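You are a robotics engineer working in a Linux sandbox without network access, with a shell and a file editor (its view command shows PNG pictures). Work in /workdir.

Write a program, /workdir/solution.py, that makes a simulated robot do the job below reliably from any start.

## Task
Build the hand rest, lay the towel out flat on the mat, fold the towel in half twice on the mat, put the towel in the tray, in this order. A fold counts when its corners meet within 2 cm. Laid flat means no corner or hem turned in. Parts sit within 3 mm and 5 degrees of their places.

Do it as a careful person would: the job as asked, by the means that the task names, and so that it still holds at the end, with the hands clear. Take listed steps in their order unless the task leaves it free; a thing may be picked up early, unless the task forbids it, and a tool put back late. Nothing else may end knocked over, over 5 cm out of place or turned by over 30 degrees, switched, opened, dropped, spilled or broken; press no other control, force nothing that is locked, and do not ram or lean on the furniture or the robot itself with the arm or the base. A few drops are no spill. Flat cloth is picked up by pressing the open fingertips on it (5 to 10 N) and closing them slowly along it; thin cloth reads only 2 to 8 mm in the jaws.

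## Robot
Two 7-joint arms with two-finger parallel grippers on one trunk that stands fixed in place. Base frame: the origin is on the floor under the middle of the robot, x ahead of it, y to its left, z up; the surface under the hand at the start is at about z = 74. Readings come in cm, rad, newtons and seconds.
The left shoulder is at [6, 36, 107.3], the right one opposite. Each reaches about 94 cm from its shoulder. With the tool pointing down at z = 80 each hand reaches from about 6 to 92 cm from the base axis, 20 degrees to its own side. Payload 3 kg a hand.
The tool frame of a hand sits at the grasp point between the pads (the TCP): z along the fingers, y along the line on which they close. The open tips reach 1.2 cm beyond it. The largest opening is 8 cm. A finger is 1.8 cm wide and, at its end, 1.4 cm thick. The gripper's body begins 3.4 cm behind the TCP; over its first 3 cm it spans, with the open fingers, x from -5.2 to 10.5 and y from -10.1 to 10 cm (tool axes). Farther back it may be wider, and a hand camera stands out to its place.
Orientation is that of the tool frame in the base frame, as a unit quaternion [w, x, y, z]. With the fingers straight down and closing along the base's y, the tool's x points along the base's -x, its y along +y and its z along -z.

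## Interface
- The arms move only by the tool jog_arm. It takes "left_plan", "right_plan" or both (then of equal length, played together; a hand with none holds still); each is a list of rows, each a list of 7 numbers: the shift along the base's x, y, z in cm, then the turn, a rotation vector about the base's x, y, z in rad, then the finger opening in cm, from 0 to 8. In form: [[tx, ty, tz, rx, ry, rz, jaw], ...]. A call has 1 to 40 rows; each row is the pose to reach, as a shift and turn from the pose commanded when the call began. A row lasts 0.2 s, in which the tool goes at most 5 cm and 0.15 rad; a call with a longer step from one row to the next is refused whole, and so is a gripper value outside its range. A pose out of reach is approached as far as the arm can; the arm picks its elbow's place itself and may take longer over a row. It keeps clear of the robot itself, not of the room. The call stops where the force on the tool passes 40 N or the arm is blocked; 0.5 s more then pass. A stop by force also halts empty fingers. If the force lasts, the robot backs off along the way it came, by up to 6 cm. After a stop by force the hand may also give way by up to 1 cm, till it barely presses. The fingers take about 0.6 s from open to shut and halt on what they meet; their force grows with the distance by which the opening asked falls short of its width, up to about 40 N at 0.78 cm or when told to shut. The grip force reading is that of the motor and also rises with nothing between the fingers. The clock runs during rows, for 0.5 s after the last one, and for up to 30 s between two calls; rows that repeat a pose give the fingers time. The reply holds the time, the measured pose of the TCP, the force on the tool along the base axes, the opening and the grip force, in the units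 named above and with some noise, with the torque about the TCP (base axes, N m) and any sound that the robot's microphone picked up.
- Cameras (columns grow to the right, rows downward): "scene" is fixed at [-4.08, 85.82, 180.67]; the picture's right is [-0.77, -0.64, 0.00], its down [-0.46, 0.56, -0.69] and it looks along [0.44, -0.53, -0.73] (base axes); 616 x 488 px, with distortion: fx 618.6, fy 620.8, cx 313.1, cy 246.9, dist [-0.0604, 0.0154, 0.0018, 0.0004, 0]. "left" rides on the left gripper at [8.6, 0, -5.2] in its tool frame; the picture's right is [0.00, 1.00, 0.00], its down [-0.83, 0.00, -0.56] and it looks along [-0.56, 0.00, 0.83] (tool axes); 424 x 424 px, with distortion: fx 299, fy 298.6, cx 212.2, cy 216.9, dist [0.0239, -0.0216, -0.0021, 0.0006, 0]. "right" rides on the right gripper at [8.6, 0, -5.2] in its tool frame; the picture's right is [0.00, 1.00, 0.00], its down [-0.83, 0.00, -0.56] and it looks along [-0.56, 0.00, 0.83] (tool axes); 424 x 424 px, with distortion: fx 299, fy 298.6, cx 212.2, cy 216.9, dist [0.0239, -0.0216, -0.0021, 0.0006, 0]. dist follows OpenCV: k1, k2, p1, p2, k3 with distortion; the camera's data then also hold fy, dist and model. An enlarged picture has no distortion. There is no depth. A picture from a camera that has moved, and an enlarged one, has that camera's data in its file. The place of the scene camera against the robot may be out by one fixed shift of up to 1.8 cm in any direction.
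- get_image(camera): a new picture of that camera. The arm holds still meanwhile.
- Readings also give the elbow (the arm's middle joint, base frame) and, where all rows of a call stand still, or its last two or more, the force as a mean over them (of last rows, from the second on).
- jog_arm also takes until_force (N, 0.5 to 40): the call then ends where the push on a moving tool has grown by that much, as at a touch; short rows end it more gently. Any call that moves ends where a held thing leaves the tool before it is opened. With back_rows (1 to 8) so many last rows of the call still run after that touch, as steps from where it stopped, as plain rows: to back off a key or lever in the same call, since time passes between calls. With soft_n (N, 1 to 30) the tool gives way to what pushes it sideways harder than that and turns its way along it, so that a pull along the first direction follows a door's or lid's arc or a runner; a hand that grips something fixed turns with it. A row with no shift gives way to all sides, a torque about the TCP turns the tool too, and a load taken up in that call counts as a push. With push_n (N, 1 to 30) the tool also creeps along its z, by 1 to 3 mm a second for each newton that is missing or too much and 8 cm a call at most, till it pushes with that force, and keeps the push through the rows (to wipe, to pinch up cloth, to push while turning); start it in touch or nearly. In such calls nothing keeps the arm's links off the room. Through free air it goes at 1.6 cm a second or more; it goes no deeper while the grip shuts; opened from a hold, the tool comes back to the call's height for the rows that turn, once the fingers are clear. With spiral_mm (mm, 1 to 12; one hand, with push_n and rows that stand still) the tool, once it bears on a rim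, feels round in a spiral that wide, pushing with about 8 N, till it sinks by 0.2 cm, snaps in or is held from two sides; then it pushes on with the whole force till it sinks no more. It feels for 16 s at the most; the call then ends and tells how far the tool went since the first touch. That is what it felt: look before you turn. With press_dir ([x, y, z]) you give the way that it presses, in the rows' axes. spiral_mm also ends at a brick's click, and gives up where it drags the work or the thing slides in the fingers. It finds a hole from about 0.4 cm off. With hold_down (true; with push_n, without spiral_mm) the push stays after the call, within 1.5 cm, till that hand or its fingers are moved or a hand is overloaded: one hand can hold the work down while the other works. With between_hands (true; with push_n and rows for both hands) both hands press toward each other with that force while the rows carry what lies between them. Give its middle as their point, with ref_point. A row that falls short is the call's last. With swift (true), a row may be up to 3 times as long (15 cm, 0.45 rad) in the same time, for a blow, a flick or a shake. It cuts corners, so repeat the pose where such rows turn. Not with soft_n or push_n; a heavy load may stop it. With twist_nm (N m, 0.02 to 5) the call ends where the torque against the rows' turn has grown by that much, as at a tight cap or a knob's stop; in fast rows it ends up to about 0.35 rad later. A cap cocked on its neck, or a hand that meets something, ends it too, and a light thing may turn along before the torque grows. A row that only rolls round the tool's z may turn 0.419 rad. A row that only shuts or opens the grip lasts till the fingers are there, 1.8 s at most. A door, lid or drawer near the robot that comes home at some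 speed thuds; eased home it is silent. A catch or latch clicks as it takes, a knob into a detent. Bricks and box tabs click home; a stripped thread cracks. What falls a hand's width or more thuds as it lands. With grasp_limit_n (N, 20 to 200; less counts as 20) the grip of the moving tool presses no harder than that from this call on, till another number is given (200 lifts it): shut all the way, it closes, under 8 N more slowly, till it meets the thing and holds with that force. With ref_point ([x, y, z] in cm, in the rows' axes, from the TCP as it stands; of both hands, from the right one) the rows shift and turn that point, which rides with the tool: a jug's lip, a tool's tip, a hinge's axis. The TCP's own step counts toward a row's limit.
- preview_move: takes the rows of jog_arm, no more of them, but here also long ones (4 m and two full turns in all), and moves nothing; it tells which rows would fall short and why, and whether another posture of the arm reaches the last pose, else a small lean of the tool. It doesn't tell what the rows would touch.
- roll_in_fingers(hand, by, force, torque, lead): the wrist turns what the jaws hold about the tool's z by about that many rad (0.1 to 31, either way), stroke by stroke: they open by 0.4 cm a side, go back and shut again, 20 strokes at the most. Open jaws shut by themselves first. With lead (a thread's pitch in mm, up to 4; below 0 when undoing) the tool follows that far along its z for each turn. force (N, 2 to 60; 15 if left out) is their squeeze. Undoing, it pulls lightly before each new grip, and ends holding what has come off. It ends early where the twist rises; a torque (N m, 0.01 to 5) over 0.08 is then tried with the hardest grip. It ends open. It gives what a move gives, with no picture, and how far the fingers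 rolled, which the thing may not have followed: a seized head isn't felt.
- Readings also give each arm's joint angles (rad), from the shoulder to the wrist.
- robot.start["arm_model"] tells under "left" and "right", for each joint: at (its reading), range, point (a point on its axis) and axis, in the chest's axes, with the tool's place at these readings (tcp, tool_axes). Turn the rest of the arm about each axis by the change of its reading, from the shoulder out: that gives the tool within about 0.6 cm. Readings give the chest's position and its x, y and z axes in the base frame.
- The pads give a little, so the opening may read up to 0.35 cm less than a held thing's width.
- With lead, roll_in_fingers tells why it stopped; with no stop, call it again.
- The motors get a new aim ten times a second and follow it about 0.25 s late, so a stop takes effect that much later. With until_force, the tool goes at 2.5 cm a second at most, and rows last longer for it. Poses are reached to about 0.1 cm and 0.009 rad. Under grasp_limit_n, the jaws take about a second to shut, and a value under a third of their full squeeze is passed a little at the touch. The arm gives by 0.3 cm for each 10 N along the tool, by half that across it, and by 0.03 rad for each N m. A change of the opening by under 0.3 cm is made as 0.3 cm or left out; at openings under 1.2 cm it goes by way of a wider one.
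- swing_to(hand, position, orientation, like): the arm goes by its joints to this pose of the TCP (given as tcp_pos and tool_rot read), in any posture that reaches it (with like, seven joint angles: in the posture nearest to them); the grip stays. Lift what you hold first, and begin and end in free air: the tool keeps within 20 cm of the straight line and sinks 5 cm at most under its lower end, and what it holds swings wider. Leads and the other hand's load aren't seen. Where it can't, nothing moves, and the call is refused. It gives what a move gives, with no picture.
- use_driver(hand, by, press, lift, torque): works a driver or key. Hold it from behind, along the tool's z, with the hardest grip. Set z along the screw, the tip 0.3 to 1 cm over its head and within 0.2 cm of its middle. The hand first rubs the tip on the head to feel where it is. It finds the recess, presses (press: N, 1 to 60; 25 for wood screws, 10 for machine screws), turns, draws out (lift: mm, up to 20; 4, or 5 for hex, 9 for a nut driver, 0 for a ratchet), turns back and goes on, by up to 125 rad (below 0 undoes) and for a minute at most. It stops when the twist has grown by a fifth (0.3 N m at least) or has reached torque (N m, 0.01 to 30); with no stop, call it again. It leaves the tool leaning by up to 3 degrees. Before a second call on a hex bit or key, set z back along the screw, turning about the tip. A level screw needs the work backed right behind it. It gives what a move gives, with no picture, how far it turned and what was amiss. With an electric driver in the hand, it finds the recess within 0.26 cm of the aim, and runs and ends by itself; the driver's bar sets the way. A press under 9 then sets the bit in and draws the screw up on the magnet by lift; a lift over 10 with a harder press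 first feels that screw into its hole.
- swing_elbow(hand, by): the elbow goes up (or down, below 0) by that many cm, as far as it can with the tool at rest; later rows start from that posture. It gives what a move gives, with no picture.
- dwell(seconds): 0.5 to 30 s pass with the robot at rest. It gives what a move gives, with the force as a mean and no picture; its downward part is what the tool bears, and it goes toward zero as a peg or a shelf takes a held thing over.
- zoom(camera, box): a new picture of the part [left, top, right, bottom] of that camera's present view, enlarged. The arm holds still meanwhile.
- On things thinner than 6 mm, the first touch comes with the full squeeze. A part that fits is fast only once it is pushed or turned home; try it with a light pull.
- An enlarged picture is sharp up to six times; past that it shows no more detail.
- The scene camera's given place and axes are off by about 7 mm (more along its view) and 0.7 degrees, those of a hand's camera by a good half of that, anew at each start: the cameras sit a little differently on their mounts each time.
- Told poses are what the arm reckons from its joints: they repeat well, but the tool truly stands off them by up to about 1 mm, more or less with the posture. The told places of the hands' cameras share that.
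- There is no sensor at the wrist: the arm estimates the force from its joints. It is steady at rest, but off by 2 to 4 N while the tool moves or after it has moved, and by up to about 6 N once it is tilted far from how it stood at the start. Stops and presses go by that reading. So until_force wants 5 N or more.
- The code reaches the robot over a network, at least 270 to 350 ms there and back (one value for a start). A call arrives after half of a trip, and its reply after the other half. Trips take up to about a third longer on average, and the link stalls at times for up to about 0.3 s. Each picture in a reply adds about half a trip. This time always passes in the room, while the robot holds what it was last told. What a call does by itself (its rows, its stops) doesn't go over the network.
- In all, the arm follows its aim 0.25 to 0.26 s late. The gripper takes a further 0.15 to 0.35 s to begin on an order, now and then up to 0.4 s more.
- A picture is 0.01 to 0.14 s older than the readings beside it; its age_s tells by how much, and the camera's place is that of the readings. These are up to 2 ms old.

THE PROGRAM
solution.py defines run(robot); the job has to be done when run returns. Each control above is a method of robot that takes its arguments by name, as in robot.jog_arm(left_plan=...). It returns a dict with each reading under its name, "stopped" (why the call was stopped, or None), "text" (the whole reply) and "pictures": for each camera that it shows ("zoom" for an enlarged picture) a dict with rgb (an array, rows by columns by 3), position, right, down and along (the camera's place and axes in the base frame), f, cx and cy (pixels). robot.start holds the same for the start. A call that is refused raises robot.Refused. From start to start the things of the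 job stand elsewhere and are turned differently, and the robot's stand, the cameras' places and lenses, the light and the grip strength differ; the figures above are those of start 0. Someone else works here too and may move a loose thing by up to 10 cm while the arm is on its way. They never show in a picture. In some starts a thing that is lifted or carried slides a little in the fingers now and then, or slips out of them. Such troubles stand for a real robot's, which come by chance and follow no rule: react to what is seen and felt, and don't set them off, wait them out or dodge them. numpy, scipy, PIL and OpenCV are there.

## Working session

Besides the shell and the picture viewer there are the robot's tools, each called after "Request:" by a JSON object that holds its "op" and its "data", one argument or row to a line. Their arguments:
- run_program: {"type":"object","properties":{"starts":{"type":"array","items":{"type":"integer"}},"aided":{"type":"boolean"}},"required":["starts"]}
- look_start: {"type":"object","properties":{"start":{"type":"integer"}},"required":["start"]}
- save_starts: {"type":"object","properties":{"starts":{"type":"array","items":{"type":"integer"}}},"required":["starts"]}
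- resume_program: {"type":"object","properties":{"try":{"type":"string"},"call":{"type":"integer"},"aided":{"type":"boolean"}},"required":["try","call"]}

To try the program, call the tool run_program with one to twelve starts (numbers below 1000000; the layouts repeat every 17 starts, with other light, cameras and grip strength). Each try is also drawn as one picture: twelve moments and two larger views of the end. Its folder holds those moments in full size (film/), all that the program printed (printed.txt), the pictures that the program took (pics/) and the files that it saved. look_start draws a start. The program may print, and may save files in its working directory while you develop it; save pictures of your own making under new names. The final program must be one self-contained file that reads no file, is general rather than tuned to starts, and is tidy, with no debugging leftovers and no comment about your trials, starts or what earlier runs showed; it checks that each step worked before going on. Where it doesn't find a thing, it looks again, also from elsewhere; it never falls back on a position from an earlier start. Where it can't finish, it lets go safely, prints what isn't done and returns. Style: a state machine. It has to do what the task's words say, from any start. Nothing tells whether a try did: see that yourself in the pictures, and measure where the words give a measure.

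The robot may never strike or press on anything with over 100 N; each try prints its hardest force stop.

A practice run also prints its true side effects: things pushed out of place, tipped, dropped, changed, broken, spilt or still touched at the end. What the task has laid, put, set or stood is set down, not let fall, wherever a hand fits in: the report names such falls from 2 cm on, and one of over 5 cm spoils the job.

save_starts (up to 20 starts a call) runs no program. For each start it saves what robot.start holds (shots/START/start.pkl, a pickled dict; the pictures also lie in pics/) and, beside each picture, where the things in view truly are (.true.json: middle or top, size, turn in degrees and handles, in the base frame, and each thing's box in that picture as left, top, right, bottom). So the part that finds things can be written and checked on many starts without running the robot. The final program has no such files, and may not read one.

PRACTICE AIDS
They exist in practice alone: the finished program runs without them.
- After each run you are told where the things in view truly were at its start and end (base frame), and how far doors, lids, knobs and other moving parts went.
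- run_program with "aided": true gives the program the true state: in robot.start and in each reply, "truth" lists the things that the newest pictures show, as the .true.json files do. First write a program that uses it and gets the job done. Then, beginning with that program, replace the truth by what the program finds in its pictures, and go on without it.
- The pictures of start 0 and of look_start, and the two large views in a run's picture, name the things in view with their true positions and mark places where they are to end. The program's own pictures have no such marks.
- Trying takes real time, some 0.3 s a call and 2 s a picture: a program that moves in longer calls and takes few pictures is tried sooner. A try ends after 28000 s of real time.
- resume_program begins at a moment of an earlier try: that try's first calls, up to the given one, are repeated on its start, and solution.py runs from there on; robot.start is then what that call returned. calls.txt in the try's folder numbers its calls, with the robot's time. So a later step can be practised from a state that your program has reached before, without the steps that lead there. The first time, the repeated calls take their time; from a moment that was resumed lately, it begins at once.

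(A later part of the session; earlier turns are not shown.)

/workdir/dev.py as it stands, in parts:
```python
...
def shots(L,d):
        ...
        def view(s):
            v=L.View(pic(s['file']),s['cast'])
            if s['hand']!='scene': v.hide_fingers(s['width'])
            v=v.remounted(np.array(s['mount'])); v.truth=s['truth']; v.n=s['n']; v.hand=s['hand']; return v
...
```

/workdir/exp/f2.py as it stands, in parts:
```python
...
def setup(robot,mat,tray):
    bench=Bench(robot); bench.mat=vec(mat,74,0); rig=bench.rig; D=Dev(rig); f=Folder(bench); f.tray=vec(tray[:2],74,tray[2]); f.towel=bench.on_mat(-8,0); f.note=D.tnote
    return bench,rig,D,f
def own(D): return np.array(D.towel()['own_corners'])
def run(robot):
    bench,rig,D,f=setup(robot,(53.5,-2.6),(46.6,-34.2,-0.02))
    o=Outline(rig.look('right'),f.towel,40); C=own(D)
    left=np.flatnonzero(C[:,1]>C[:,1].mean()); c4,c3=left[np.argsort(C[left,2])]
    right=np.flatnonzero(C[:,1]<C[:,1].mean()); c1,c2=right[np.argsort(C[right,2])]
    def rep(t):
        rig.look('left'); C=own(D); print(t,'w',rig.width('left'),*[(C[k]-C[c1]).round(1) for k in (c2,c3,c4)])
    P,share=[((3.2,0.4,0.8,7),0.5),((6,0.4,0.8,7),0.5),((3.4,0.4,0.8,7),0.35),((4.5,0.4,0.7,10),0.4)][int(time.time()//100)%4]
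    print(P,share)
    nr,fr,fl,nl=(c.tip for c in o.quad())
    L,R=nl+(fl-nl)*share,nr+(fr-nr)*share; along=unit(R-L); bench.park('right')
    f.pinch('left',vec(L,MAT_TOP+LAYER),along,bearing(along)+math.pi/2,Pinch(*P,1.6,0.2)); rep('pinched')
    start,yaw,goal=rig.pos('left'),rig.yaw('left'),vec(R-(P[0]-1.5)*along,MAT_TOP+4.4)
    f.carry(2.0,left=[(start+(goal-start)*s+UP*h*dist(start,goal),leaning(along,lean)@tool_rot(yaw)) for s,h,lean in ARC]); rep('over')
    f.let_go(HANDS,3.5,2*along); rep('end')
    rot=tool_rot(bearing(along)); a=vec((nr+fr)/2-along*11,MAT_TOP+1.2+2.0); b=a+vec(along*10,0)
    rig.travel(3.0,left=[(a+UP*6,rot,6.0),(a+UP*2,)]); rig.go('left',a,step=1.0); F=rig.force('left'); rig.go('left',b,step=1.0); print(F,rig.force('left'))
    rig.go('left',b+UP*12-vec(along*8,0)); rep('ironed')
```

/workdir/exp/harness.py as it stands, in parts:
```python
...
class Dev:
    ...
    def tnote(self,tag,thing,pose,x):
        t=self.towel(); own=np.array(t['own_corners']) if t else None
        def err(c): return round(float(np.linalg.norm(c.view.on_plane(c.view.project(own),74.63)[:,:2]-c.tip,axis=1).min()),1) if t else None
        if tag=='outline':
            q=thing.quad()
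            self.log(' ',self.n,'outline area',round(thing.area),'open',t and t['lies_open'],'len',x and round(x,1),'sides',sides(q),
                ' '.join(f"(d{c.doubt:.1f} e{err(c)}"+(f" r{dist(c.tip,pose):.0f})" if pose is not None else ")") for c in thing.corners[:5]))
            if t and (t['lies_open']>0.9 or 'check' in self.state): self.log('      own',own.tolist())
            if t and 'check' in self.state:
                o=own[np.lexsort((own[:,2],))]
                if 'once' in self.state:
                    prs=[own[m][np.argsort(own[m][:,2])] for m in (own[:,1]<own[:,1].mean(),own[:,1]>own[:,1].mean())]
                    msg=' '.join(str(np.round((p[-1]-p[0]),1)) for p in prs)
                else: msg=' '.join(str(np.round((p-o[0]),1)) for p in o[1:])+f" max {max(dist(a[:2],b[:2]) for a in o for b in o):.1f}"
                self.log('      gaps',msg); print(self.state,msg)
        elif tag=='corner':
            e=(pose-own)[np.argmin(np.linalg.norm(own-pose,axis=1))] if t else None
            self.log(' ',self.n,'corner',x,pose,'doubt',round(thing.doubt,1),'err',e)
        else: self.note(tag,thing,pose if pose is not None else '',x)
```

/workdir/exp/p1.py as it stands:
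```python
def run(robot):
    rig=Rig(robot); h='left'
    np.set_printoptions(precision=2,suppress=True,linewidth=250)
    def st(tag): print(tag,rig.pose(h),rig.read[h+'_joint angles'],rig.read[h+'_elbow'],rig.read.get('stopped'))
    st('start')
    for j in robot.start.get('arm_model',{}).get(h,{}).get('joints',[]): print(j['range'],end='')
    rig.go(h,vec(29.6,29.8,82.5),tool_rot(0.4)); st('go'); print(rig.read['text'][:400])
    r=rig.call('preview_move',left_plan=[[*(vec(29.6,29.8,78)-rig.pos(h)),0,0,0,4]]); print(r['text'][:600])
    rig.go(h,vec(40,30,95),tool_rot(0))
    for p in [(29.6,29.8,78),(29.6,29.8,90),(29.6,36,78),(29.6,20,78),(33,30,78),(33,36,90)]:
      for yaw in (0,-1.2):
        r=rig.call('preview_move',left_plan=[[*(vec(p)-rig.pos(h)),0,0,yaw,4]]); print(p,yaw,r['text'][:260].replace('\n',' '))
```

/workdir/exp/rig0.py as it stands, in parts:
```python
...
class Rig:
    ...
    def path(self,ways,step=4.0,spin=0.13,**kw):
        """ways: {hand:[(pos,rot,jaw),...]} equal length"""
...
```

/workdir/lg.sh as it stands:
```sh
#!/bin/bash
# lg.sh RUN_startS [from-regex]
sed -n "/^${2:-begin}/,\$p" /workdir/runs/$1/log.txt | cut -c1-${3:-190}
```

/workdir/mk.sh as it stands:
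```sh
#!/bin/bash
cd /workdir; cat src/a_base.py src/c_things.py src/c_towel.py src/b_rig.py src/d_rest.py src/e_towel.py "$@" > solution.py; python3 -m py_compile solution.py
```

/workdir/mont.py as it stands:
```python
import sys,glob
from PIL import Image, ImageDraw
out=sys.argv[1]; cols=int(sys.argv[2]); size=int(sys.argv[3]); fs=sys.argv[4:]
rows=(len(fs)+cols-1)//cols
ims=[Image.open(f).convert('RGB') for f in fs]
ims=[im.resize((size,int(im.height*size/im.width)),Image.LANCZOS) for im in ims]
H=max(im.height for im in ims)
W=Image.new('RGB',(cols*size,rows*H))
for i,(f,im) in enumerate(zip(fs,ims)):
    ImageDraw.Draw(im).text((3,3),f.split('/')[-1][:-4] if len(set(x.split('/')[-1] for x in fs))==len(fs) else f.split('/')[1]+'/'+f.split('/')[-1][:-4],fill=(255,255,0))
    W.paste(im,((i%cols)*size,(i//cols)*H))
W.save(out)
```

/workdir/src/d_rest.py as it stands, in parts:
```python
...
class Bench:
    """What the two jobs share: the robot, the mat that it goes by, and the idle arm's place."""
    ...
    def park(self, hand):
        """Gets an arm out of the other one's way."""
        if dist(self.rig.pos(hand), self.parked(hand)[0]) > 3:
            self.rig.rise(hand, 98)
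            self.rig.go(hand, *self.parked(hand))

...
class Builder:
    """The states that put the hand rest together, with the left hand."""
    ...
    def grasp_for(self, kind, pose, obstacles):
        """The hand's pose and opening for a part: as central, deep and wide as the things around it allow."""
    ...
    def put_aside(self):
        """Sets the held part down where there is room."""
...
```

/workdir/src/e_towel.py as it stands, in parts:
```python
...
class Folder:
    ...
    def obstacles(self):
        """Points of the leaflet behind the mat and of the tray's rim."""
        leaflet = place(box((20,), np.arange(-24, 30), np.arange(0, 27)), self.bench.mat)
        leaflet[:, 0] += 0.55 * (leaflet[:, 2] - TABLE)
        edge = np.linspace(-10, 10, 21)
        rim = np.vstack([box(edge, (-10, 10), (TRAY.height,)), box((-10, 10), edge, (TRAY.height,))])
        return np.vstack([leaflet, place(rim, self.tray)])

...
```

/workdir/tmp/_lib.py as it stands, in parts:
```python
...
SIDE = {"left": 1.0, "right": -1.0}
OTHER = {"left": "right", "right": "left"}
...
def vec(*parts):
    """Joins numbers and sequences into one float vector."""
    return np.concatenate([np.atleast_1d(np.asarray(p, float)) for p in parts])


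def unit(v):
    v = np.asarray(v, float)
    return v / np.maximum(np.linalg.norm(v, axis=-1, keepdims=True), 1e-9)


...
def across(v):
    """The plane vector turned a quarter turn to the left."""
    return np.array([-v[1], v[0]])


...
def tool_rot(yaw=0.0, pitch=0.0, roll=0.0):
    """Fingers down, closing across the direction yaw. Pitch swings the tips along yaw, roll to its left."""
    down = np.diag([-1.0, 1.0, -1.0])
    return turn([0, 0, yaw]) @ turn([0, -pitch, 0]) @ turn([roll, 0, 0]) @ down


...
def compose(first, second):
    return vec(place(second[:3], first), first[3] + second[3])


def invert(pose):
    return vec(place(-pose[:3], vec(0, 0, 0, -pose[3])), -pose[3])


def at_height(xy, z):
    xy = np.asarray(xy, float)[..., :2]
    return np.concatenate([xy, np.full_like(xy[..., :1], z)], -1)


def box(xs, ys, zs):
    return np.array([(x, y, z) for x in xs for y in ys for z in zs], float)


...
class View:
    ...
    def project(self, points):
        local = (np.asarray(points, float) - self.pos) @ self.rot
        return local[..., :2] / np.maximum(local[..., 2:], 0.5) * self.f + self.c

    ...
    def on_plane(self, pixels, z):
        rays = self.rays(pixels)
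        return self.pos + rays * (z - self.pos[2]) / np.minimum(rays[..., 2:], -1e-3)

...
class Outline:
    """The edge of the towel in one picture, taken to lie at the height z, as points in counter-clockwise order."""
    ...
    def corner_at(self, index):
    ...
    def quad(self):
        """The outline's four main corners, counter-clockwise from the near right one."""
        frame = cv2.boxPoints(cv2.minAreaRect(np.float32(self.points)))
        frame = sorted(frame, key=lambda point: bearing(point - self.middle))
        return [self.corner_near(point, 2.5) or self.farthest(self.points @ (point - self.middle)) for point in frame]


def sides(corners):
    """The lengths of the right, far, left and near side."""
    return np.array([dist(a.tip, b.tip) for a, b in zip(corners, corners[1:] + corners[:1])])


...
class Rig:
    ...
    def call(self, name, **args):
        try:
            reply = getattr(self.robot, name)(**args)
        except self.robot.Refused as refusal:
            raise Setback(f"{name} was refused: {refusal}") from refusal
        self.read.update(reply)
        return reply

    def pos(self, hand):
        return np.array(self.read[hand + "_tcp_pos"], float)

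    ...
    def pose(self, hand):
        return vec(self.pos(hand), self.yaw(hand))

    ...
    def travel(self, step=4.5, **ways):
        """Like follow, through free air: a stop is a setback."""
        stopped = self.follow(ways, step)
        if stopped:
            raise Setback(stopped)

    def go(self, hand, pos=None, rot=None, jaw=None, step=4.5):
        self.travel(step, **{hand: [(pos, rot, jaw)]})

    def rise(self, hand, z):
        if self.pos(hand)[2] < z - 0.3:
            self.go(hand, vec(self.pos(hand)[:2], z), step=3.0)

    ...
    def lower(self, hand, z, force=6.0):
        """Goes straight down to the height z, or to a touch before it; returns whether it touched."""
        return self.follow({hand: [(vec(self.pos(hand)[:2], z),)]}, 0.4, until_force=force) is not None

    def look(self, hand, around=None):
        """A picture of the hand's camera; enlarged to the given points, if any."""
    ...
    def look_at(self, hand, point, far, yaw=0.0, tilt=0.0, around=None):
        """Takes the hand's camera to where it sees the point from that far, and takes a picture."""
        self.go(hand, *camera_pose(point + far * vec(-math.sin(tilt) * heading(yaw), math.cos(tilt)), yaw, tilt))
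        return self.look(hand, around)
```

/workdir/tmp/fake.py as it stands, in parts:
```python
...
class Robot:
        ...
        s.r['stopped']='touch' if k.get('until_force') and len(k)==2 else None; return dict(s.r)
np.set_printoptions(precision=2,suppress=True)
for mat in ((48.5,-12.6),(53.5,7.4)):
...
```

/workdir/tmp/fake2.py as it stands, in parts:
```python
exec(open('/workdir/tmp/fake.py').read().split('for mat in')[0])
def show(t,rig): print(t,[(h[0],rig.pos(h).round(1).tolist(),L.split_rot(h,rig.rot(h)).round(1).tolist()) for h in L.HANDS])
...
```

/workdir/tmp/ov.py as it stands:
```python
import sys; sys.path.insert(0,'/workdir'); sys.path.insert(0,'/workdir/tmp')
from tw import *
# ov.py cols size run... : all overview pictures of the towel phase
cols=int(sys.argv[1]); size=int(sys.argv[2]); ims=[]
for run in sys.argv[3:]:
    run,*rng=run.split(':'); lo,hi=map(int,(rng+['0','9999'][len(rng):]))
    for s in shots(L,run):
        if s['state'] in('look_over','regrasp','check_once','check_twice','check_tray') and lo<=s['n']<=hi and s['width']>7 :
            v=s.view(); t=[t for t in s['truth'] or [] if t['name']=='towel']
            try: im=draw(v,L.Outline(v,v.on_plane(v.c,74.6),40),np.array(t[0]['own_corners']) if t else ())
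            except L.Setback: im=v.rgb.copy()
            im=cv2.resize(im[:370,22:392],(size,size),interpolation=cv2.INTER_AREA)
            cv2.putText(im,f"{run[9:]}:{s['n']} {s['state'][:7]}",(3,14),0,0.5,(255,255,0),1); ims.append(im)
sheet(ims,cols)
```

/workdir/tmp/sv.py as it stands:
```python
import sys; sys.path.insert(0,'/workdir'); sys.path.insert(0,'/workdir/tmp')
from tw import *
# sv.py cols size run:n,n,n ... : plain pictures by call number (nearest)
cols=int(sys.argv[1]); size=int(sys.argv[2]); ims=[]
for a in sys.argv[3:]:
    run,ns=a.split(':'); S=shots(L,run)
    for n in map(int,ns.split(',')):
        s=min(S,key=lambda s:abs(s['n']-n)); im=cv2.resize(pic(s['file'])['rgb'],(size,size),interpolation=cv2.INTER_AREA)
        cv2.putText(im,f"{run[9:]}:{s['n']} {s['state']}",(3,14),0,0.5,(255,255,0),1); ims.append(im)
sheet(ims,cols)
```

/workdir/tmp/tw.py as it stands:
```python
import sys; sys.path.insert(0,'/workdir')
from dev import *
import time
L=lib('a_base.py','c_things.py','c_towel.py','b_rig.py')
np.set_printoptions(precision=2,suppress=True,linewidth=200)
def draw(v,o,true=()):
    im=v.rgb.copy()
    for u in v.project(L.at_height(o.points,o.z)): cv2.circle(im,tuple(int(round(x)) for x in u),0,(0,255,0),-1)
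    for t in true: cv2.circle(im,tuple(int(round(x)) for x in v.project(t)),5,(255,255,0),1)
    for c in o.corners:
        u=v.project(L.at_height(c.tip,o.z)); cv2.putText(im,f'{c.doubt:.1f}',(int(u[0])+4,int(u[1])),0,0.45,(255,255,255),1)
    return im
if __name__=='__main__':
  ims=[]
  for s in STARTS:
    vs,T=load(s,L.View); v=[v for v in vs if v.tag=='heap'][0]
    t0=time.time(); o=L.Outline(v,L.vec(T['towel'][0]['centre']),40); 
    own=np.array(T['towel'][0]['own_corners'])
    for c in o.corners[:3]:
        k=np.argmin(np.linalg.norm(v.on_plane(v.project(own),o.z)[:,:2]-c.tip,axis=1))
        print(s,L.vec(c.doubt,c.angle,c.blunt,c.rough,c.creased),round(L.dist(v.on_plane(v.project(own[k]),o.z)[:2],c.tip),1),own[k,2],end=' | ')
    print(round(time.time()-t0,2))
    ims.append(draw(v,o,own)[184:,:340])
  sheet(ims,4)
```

```bash
cd /workdir && cat > tmp/fake3.py <<'E'
exec(open('/workdir/tmp/fake.py').read().split('np.set_print')[0]); np.set_printoptions(precision=2,suppress=True)
rb=Robot(); b=L.Bench(rb); b.mat=L.vec(53.5,-2.6,74,0); rig=b.rig; B=L.Builder(b)
cr=L.vec(46.91,28.74,74,1.52,0)
B.parts=[(L.FOOT,L.vec(64.4,28.5,74,-1.57)),(L.CUSHION,L.vec(55.8,29.7,74,1.66,0)),(L.LEG,L.vec(37.5,34.6,74,0,0)),(L.LEG,L.vec(37.3,18.7,74,0,0))]
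g,op=B.grasp_for(L.CRADLE,cr,B.obstacles()); print(g,op)
rig.go('left',g[:3],L.tool_rot(g[3]),5.6)
grip=L.compose(L.invert(rig.pose('left')),cr); B.held=L.CRADLE,L.vec(grip[0],0,grip[2],np.pi*round(grip[3]/np.pi)); print(B.held[1])
j=rb.jog_arm
def jj(**k):
    p=rig.pose('left')
    for i,r in enumerate(k['left_plan'][:30]):
        if i>12: print(i+1,p[:3]+r[:3],round(p[3]+r[5],2))
    sys.exit()
rb.jog_arm=jj; B.put_aside()
E
python3 tmp/fake3.py; sed -n '/^def top_points/,/^$/p;/^def find_fallen_leg/,/^$/p' src/c_things.py;  python3 mont.py tmp/a.png 2 500 runs/027_start1/film/02_56s.png runs/027_start1/film/03_100s.png
```

```text
[46.53 27.26 76.   -1.62] 6.8
[-1.5   0.   -2.    3.14]
14 [49.91 17.92 81.33] -0.64
15 [49.91 17.92 82.9 ] -0.64
16 [50.33 16.75 82.9 ] -0.52
17 [50.75 15.58 82.9 ] -0.39
18 [51.17 14.41 82.9 ] -0.27
19 [51.17 14.41 81.33] -0.27
20 [51.17 14.41 79.75] -0.27
21 [51.17 14.41 78.17] -0.27
22 [51.17 14.41 76.6 ] -0.27
23 [51.6  13.25 76.6 ] -0.15
24 [52.02 12.08 76.6 ] -0.03
25 [52.44 10.91 76.6 ] 0.1
26 [52.86  9.74 76.6 ] 0.22
27 [53.28  8.58 76.6 ] 0.34
28 [53.7   7.41 76.6 ] 0.47
29 [54.13  6.24 76.6 ] 0.59
30 [54.55  5.07 76.6 ] 0.71
def find_fallen_leg(views, grid, known):
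    """The pose of a leg that lies on its side, apart from the known legs, or None."""
    cells = np.array([at_height(grid.xy, TABLE + z) for z in np.arange(0.7, 5.0, 0.6)])
    shares = np.array([view.sample(cells, "brass") for view in views])
    brass = np.nansum(shares, 0) / np.maximum((~np.isnan(shares)).sum(0), 2)
    for leg in known:
        brass[:, np.linalg.norm(grid.xy - leg[:2], axis=-1) < 2.2] = 0
    score = ndimage.gaussian_filter(brass, (1, 0.7 / grid.cell, 0.7 / grid.cell))
    fits = []
    for index in grid.peaks(score.max(0), 0.35, 5.0, 2):
        weights = (brass ** 3 * (np.linalg.norm(grid.xy - grid.xy[index], axis=-1) < 4)).ravel()
        middle = np.average(cells.reshape(-1, 3), 0, weights)
        yaw = bearing(np.linalg.eigh(np.cov(cells.reshape(-1, 3)[:, :2].T, aweights=weights))[1][:, 1])
        fits += [fit(views, FALLEN_LEG, vec(middle[:2] + 0.4 * heading(a), middle[2] - 1.3, a), range(5))
                 for a in (yaw, yaw + math.pi)]
    pose, support = max(fits, key=lambda f: f[1], default=(None, 0))
    return pose if support > 0.3 else None

def top_points(kind, pose):
    """Points spread over the top of a thing, for keeping clear of it."""
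    xs, ys = (np.linspace(-size / 2, size / 2, int(size) + 2) for size in (kind.length, kind.width))
    return place(box(xs, ys, [max(solid[:, 2].max() for solid in kind.solids)]), pose)
```

View /workdir/tmp/a.png

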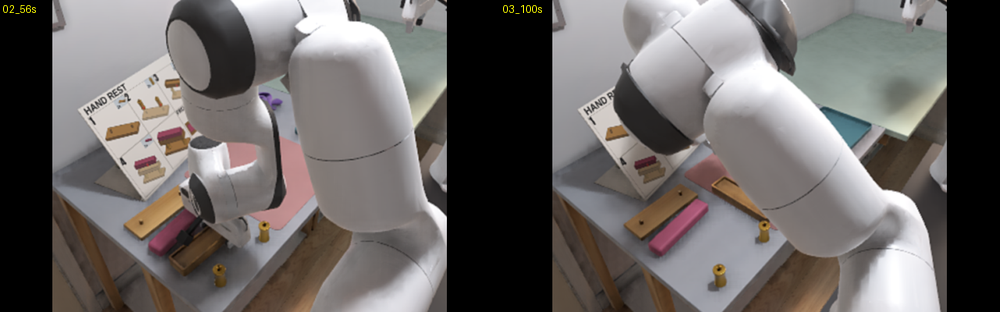

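```bash
cd /workdir && python3 - <<'E'
s=open('exp/f2.py').read()
s=s[:s.index('def run')]+'''def run(robot):
    bench,rig,D,f=setup(robot,(53.5,-2.6),(46.6,-34.2,-0.02))
    o=Outline(rig.look('right'),f.towel,40); C=own(D)
    left=np.flatnonzero(C[:,1]>C[:,1].mean()); c4,c3=left[np.argsort(C[left,2])]
    right=np.flatnonzero(C[:,1]<C[:,1].mean()); c1,c2=right[np.argsort(C[right,2])]
    def rep(t,h):
        C0=own(D); p=C0[c1 if h=='right' else c4]; rig.look_at(h,p,18,SIDE[h]*-1.2 if 0 else SIDE[h]*-1.3,1.0,p+box((-5,5),(-5,5),(0,2))); C=own(D); print(t,(C[c2]-C[c1]).round(1),(C[c3]-C[c4]).round(1),rig.read[h+'_joint angles'])
    for h,c,s in (('right',c2,1),('left',c3,-1)):
        bench.park(OTHER[h]); rep('before',h)
        p=own(D)[c][:2]+vec(1.0,s*1.0)
        if h=='right':
            rig.travel(3.0,**{h:[(vec(p,86),tool_rot(0),0.0),(vec(p,78.5),)]}); rig.lower(h,75,6); print(rig.pos(h)); rig.call('dwell',seconds=2); rig.rise(h,86)
        else:
            rig.travel(3.0,**{h:[(vec(p+vec(3,3*s),86),tool_rot(0),0.0),(vec(p+vec(3,3*s),78.5),)]}); rig.go(h,vec(p+vec(3,3*s),76.35),step=0.7); rig.go(h,vec(p-vec(2.5,2.5*s),76.35),step=0.7); rig.rise(h,86)
        rep('after',h)
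'''
open('exp/f3.py','w').write(s)
E
./mk.sh exp/harness.py exp/f3.py
```

```text
(no output)
```

Request:
{"op": "resume_program", "data": {
  "try": "027_start1",
  "call": 348,
  "aided": true
}}

```text
start 1: the program crashed; ended at 812 s after 12 calls; force stops 0; side effects: none; picture: runs/030_start1/film.png
truly, at the start (base frame, cm): hand rest foot middle [64.4, 28.5, 75.4], turned -90.0 degrees; hand rest leg middle [37.5, 34.6, 77.1], turned 75.0 degrees; hand rest leg middle [37.3, 18.7, 77.1], turned -68.0 degrees; hand rest cradle middle [47.0, 28.7, 75.3], turned -93.0 degrees; hand rest cushion middle [55.8, 29.7, 75.5], turned -85.0 degrees; towel middle [77.6, -28.7, 76.1], its own corners [[70.6, -37.5, 76.2], [75.8, -26.9, 74.2], [70.7, -23.8, 74.8], [82.7, -33.2, 77.6]], 27% lying open; mat top [53.5, -2.6, 74.2], turned 90.0 degrees; tray top [46.6, -34.2, 74.4], turned -91.0 degrees; tray middle [46.6, -34.2, 75.1], turned -91.0 degrees; hand rest leaflet middle [85.3, 11.0, 87.3], turned -76.0 degrees
truly, at the end (base frame, cm): hand rest foot middle [62.1, 35.2, 75.4], turned -162.0 degrees; hand rest leg middle [68.5, 37.3, 78.5], turned 4.0 degrees; hand rest leg middle [55.6, 33.1, 78.5], turned -137.0 degrees; hand rest cradle middle [62.0, 35.2, 81.7], turned 19.0 degrees; hand rest cushion middle [61.9, 35.2, 83.7], turned 19.0 degrees; towel middle [44.8, -2.9, 74.9], its own corners [[37.3, -17.2, 75.7], [37.8, -17.5, 74.5], [38.6, 12.0, 74.5], [37.9, 12.0, 75.7]], 51% lying open; mat top [53.5, -2.6, 74.2], turned 90.0 degrees; tray top [46.6, -34.2, 74.4], turned -91.0 degrees; tray middle [46.6, -34.2, 75.1], turned -91.0 degrees
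before [-0.4  0.3  1.4] [-0.7  0.   1.2] [2.065, 0.517, -1.534, 2.843, 1.574, 0.796, -2.152]
[ 38.45 -16.29  76.19]
after [-0.5  0.3  1.2] [-0.7  0.   1.2] [2.066, 0.454, -1.536, 2.847, 1.56, 0.728, -2.15]
Traceback (most recent call last):
  File "solution.py", line 1601, in run
    bench.park(OTHER[h]); rep('before',h)
                          ~~~^^^^^^^^^^^^
  File "solution.py", line 1599, in rep
    C0=own(D); p=C0[c1 if h=='right' else c4]; rig.look_at(h,p,18,SIDE[h]*-1.2 if 0 else SIDE[h]*-1.3,1.0,p+box((-5,5),(-5,5),(0,2))); C=own(D); print(t,(C[c2]-C[c1]).round(1),(C[c3]-C[c4]).round(1),rig.read[h+'_joint angles'])
                                               ~~~~~~~~~~~^^^^^^^^^^^^^^^^^^^^^^^^^^^^^^^^^^^^^^^^^^^^^^^^^^^^^^^^^^^^^^^^^^^^^^^^^^^
  File "solution.py", line 739, in look_at
    return self.look(hand, around)
           ~~~~~~~~~^^^^^^^^^^^^^^
  File "solution.py", line 722, in look
    whole = self.robot.start["pictures"][hand]
            ~~~~~~~~~~~~~~~~~~~~~~~~~~~~^^^^^^
KeyError: 'left'
```

```bash
cd /workdir; python3 mont.py tmp/a.png 4 300 $(ls runs/030_start1/pics/*zoom.png)
```

```text
(no output)
```

View /workdir/tmp/a.png

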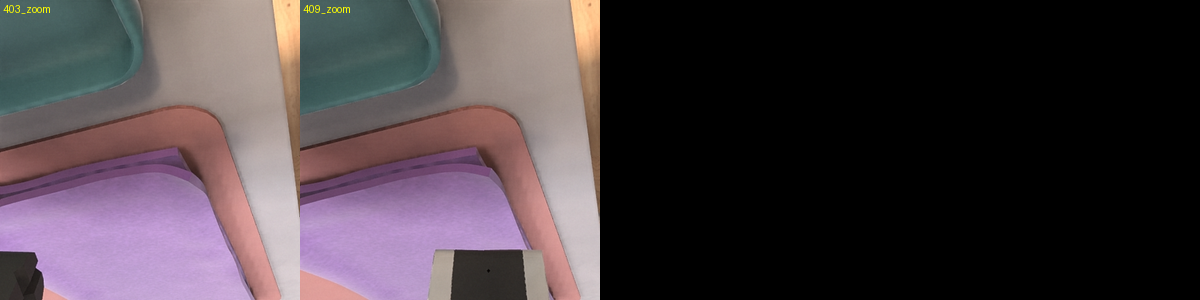

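```bash
cd /workdir && for s in 5 7 12 6; do echo "== $s"; ./lg.sh 027_start$s begin 200 | grep "outline\|SETBACK\|hang\|^take\|^lay\|pair" | sed 's/sides \[[^]]*\]//; s/outline area/A/' | cut -c1-130 | grep -v "pair   (inf\|^lay_"; done
```

```text
== 5
  199 A 338 open 0.4 len   (d0.8 e0.0) (d0.8 e0.3) (d1.9 e11.4) (d3.1 e7.4) (d3.7 e0.3)
  211 A 450 open 0.51 len 41.9  (d1.8 e2.6 r2) (d2.4 e3.1 r2) (d3.5 e0.2 r42)
  220 hang  [ 0.   18.5  19.33  0.27  0.3 ] False 
take_point 222 454.9
  225 A 436 open 0.5 len 40.4  (d2.7 e0.3 r40) (d3.8 e1.3 r2)
  230 A 379 open 0.42 len 41.7  (d2.3 e2.7 r3) (d2.6 e11.4 r31) (d2.9 e2.6 r2) (d4.8 e0.2 r42)
  239 hang  [ 0.   18.5  19.27  0.24  0.27] False 
take_point 241 508.8
  244 A 419 open 0.48 len 40.1  (d1.1 e0.1 r28) (d2.7 e0.2 r40) (d5.4 e1.4 r1)
  253 hang  [ 1.   12.5  13.29  0.24  0.43] False 
  262 A 452 open 0.52 len   (d0.9 e0.1) (d2.6 e0.4) (d4.6 e0.2)
  273 A 328 open 0.35 len 26.8  (d2.5 e0.1 r24) (d3.4 e2.0 r3) (d4.3 e3.1 r5) (d5.3 e0.3 r27)
  282 A 315 open 0.35 len   (d1.2 e0.2) (d3.9 e0.1) (d5.3 e0.7)
  293 A 293 open 0.34 len 41.6  (d1.2 e4.2 r1) (d1.3 e4.5 r2) (d1.7 e11.7 r32) (d3.3 e0.1 r42) (d3.7 e0.1 r21)
  302 hang  [ 0.   18.5  19.32  0.43  0.46] False 
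take_point 304 669.9
  307 A 449 open 0.53 len 40.6  (d1.1 e0.1 r27) (d3.1 e1.2 r1) (d4.3 e0.4 r41) (d5.6 e9.3 r8)
  316 hang  [ 1.   12.47 12.7   0.41  0.51] True 
  323 A 880 open 1.0 len   (d0.8 e0.2) (d1.0 e0.1) (d1.0 e0.2) (d1.2 e0.0)
  341 A 453 open 0.51 len   (d0.7 e0.3) (d0.8 e14.3) (d1.0 e0.1) (d1.2 e13.8)
== 7
  227 A 309 open 0.37 len   (d0.8 e0.4) (d1.1 e0.2) (d2.2 e6.2) (d4.1 e5.7) (d5.7 e0.3)
SETBACK 235 stopped in row 16 (right hand): the held thing left the tool; the commanded pose is now the measured one
  241 A 323 open 0.38 len   (d0.8 e0.3) (d1.3 e0.1) (d5.4 e7.0)
  252 A 360 open 0.39 len 38.4  (d1.0 e0.2 r38) (d1.8 e6.1 r35) (d3.6 e2.4 r4) (d3.6 e2.1 r0)
  261 hang  [ 0.   17.87 19.29  0.32  0.34] False 
take_point 263 546.2
  266 A 379 open 0.45 len 40.2  (d2.2 e0.3 r40) (d2.6 e0.2 r25) (d4.1 e1.1 r1) (d5.4 e8.8 r7)
  275 hang  [ 1.   11.86 13.28  0.34  0.34] False 
  282 A 808 open 0.92 len   (d0.9 e0.2) (d1.0 e0.3) (d1.1 e0.1) (d1.6 e0.2)
  282 pair   (np.float64(2.3), True) 
take_pair 282 591.3
  299 hang  [ 1.   12.42 13.2   0.52  0.38] False 
  306 A 818 open 0.93 len   (d0.8 e0.2) (d0.9 e0.2) (d1.2 e0.0) (d1.4 e0.2)
  306 pair   (np.float64(2.4), True) 
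take_pair 306 656.5
  323 hang  [ 1.   12.16 13.17  0.26  0.52] False 
  330 A 811 open 0.93 len   (d1.0 e0.2) (d1.1 e0.2) (d1.3 e0.3) (d1.4 e0.1)
  330 pair   (np.float64(2.6), True) 
take_pair 330 721.7
  348 hang  [-1.   12.5  13.23  0.42  0.28] False 
  355 A 831 open 0.95 len   (d0.9 e0.2) (d0.9 e0.3) (d1.1 e0.3) (d1.1 e0.1)
  367 A 607 open 0.63 len 38.6  (d1.6 e2.4 r4)
SETBACK 374 the pinch did not take the cloth
== 12
  209 A 247 open 0.31 len   (d1.3 e0.2) (d2.3 e5.4) (d3.9 e8.2) (d4.3 e0.8) (d5.4 e3.5)
SETBACK 216 stopped in row 2 (right hand): the held thing left the tool; the commanded pose is now the measured one
  223 A 253 open 0.31 len   (d1.2 e0.2) (d4.6 e8.6) (d4.8 e1.0) (d5.5 e3.6) (d28.5 e0.7)
  235 A 490 open 0.54 len 40.4  (d0.9 e0.3 r40) (d3.1 e3.0 r4) (d4.1 e2.4 r1)
SETBACK 242 the pinch did not take the cloth
  251 A 479 open 0.54 len   (d1.6 e0.3) (d2.2 e4.0) (d3.2 e1.7)
  263 A 376 open 0.43 len 40.6  (d1.0 e0.2 r41) (d1.4 e3.0 r25) (d2.3 e12.8 r33) (d2.5 e2.9 r2) (d2.6 e3.1 r2)
SETBACK 271 stopped in row 6 (right hand): the held thing left the tool; the commanded pose is now the measured one
  283 A 374 open 0.44 len   (d2.9 e0.1) (d3.4 e0.2)
  294 A 473 open 0.53 len 41.4  (d1.4 e2.8 r2) (d2.5 e6.0 r21) (d2.6 e3.2 r3) (d3.2 e0.3 r41)
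  303 hang  [ 0.   18.5  19.38  0.31  0.33] False 
take_point 305 653.0
  308 A 464 open 0.54 len 40.6  (d3.8 e0.3 r41) (d4.1 e1.1 r2) (d4.7 e8.6 r8)
  313 A 399 open 0.44 len 40.0  (d1.5 e0.4 r40) (d3.0 e3.2 r2) (d3.3 e2.6 r4)
  322 hang  [ 0.   18.5  19.33  0.29  0.4 ] False 
take_point 324 706.0
  327 A 445 open 0.52 len 40.0  (d1.1 e0.3 r26) (d2.8 e2.2 r39) (d5.6 e9.3 r8) (d86.8 e0.6 r1)
  336 hang  [ 1.   11.99 13.17  0.37  0.4 ] False 
== 6
  227 A 250 open 0.29 len   (d0.9 e5.7) (d2.4 e12.0) (d3.3 e0.3) (d4.1 e4.0) (d4.1 e0.0)
  239 A 397 open 0.43 len 36.5  (d2.5 e5.4 r4) (d3.8 e0.7 r1) (d4.1 e0.2 r36)
  248 hang  [ 0.   16.98 19.22  0.34  0.48] False 
take_point 250 516.2
  253 A 384 open 0.46 len 36.8  (d1.4 e8.8 r8) (d1.8 e1.4 r24) (d1.9 e0.5 r34) (d3.2 e5.5 r37) (d5.0 e2.4 r1)
  258 A 353 open 0.39 len 41.1  (d1.3 e0.1 r24) (d2.7 e0.1 r41) (d2.9 e1.2 r3) (d3.2 e1.9 r2)
SETBACK 265 the pinch did not take the cloth
  274 A 343 open 0.4 len   (d2.1 e0.1) (d2.4 e0.3) (d4.2 e0.3)
  285 A 442 open 0.5 len 40.3  (d0.7 e0.1 r40) (d1.6 e2.7 r2) (d1.9 e2.8 r2) (d2.0 e13.7 r31)
  294 hang  [ 0.   18.5  19.27  0.39  0.34] False 
take_point 296 645.5
  299 A 447 open 0.51 len 38.8  (d1.0 e0.1 r27) (d2.8 e1.0 r2) (d4.0 e1.0 r39)
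  308 hang  [ 1.   12.5  12.7   0.39  0.28] True 
  315 A 880 open 1.0 len   (d0.7 e0.1) (d0.9 e0.2) (d1.0 e0.1) (d1.1 e0.2)
  333 A 453 open 0.5 len   (d0.7 e0.3) (d0.8 e0.1) (d0.9 e13.9) (d1.0 e13.9)
  345 A 237 open 0.26 len   (d0.9 e14.3) (d0.9 e20.0) (d1.0 e14.2) (d1.9 e0.1)
  358 A 235 open 0.27 len   (d0.7 e14.1) (d1.1 e14.3) (d1.1 e19.8) (d1.3 e0.1)
```

```bash
cd /workdir && sed -i "s/if s\['state'\] in('look_over','regrasp',/if s['state'] in(os.environ.get('ST','look_over').split(',')) and 1 or s['state'] in('x',/; s/'check_once','check_twice','check_tray') and lo/) and lo/" tmp/ov.py && python3 - <<'E'
s=open('/workdir/tmp/ov.py').read()
import re
s=re.sub(r"if s\['state'\] in\(os.*: *\n", "if s['state'] in os.environ.get('ST','look_over').split(',') and lo<=s['n']<=hi and s['width']>7:\n", s)
open('/workdir/tmp/ov.py','w').write(s)
E
ST=take_point python3 tmp/ov.py 5 240 027_start{1,3,4,5,6,7,9,12,15}
```

```text
(no output)
```

View /workdir/tmp/a.png

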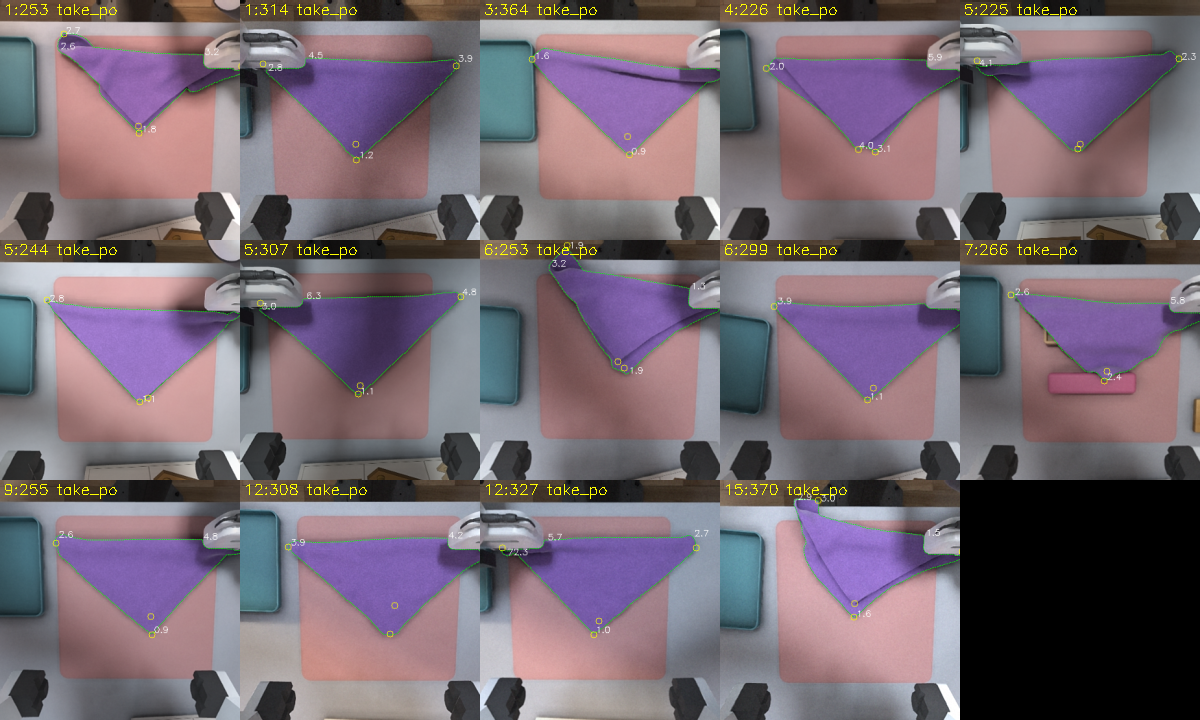

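```bash
cd /workdir && cat > tmp/d1.py <<'E'
import sys; sys.path.insert(0,'/workdir/tmp')
from tw import *
for run,n in (('027_start5',225),('027_start12',308)):
    s=[s for s in shots(L,run) if s['n']==n][0]; v=s.view(); o=L.Outline(v,v.on_plane(v.c,74.6),40)
    k=np.argmax(o.points[:,0]); print(k,len(o.points),o.points[k],o.hidden[max(0,k-25):k+25].astype(int), o.corner_at(k).doubt, v.project(L.at_height(o.points[k],74.6)))
    print(o.points[o.hidden][::10])
E
python3 tmp/d1.py; grep -B4 "SETBACK 242\|SETBACK 216" runs/027_start12/log.txt | cut -c1-120;  grep -B3 "SETBACK 265" runs/027_start6/log.txt | cut -c1-120; python3 tmp/sv.py 4 300 027_start12:211,237 027_start6:260 027_start4:336
```

```text
348 505 [60.82  9.78] [0 0 0 0 0 0 0 0 0 0 0 0 0 0 0 0 0 0 0 0 0 0 0 0 0 0 0 0 0 0 0 0 0 0 0 0 0 0 0 0 0 0 0 0 0 0 0 0 0 0] 2.540949956176367 [206.17 231.68]
[]
289 511 [60.64 -0.84] [0 0 0 0 0 0 0 0 0 0 0 0 0 0 0 0 0 0 0 0 0 0 0 0 0 0 0 0 0 0 0 0 0 0 0 0 0 0 0 0 0 0 0 0 0 0 0 0 0 0] 2.944672459446353 [248.89 238.05]
[]
  209 pair   (inf, False) 
lift 209 423.2
  211 corner right [ 68.87 -24.84  74.63] doubt 1.9 err [ 0.07 -0.14  0.33]
   STOP 216 stopped in row 2 (right hand): the held thing left the tool; the commanded pose is now the measured one
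SETBACK 216 stopped in row 2 (right hand): the held thing left the tool; the commanded pose is now the measured one
--
regrasp 233 482.4
  235 outline area 490 open 0.54 len 40.4 sides [ 3.96 41.01  0.   42.69] (d0.9 e0.3 r40) (d3.1 e3.0 r4) (d4.1 e2.4 r1)
  237 corner left [51.32 15.45 74.63] doubt 0.9 err [-0.28 -0.25  0.13]
  242 pinched  [50.8  12.84 77.06] ('left', 0.0, 25.7) 
SETBACK 242 the pinch did not take the cloth
  258 outline area 353 open 0.39 len 41.1 sides [ 0.   42.63  2.5  42.78] (d1.3 e0.1 r24) (d2.7 e0.1 r41) (d2.9 e1.2 r3)
  260 corner right [ 41.09 -31.73  74.63] doubt 3.5 err [0.09 0.07 0.13]
  265 pinched  [ 43.02 -29.78  78.88] ('right', 0.0, 26.9) 
SETBACK 265 the pinch did not take the cloth
```

View /workdir/tmp/a.png

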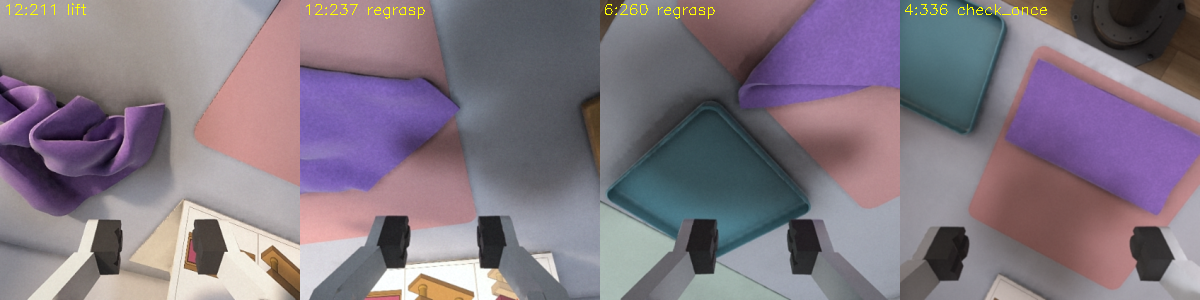

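```bash
cd /workdir && cat >> tmp/d1.py <<'E'
    span=10; P=o.points
    ahead, behind = (L.unit(np.roll(P, j, 0) - P) for j in (-span, span))
    a=np.arctan2((L.across(ahead.T).T * behind).sum(1), (ahead * behind).sum(1)) % (2*np.pi); print(a[k-12:k+12]); print([c.tip for c in o.corners]); print(P[k-12:k+13:3].T)
E
python3 tmp/d1.py | tail -5
```

```text
[]
[2.9  2.81 2.73 2.65 2.57 2.52 2.5  2.47 2.44 2.45 2.49 2.53 2.56 2.58 2.58 2.58 2.55 2.53 2.48 2.43 2.4  2.4  2.42 2.45]
[array([ 41.4 , -21.97]), array([40.04, 11.35]), array([42.95, 20.37])]
[[59.5  59.93 60.31 60.61 60.64 60.64 60.64 60.49 60.15]
 [-2.83 -2.41 -1.95 -1.44 -0.84 -0.24  0.36  0.93  1.42]]
```

```bash
cd /workdir && cat > tmp/d2.py <<'E'
import sys; sys.path.insert(0,'/workdir/tmp')
from tw import *
for st in (1,6,8,9,10,13,15):
    S=shots(L,f'027_start{st}')
    a=[s for s in S if s['state']=='check_once'][-1]; b=[s for s in S if s['state']=='check_twice'][-1]
    va,vb=a.view(),b.view(); oa=L.Outline(va,va.on_plane(va.c,74.6),40,74.8); ob=L.Outline(vb,vb.on_plane(vb.c,74.6),40,75.3)
    nr,fr,fl,nl=[c.tip for c in oa.quad()]; n=L.across(L.unit(fr-nr))
    q=np.array([c.tip for c in ob.quad()]); own=np.array([t for t in b['truth'] if t['name']=='towel'][0]['own_corners']); own=own[np.argsort(own[:,2])]
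    t=(ob.points-nr)@L.unit(fr-nr); d=(ob.points-nr)@n
    print(st,'len',L.sides(oa.quad())[[1,3]],'quad',(q-nr)@n,'fold',np.array([d[abs(t-x)<1].max() for x in (2.5,7,12)]),'edge',np.array([d[abs(t-x)<1].min() for x in (2.5,7,12)]),'own',(own[:,:2]-nr)@n)
E
python3 tmp/d2.py
```

```text
1 len [30.37 29.93] quad [-0.2   0.41 15.05 15.78] fold [16.07 16.08 15.87] edge [-0.41 -0.15  0.21] own [-0.01  0.25 -0.21  2.84]
6 len [30.09 29.86] quad [-0.28  0.32 14.56 15.05] fold [15.19 15.09 15.11] edge [-0.69 -0.63 -0.13] own [ 0.11  0.23 -0.38  1.21]
8 len [30.06 29.73] quad [ 0.42  0.4  14.9  15.28] fold [15.53 15.75 15.41] edge [-0.81 -0.48  0.16] own [-0.4   0.28  2.69 -0.48]
9 len [30.19 29.47] quad [-0.82  0.27 14.64 14.48] fold [14.71 14.9  14.93] edge [-0.94 -0.83 -0.35] own [-0.11  0.42 -0.74  0.95]
10 len [30.34 29.87] quad [ 0.48  0.47 14.86 15.46] fold [15.58 15.63 15.52] edge [0.07 0.28 0.31] own [0.45 0.26 0.45 1.95]
13 len [29.78 30.06] quad [ 0.51  0.17 14.63 15.48] fold [15.59 15.52 15.33] edge [ 0.08  0.04 -0.  ] own [0.08 0.29 0.68 2.38]
15 len [30.03 29.37] quad [-0.45  0.26 14.54 15.51] fold [15.53 15.35 15.1 ] edge [-0.55 -0.42  0.08] own [-0.27  0.03 -0.46  1.82]
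```

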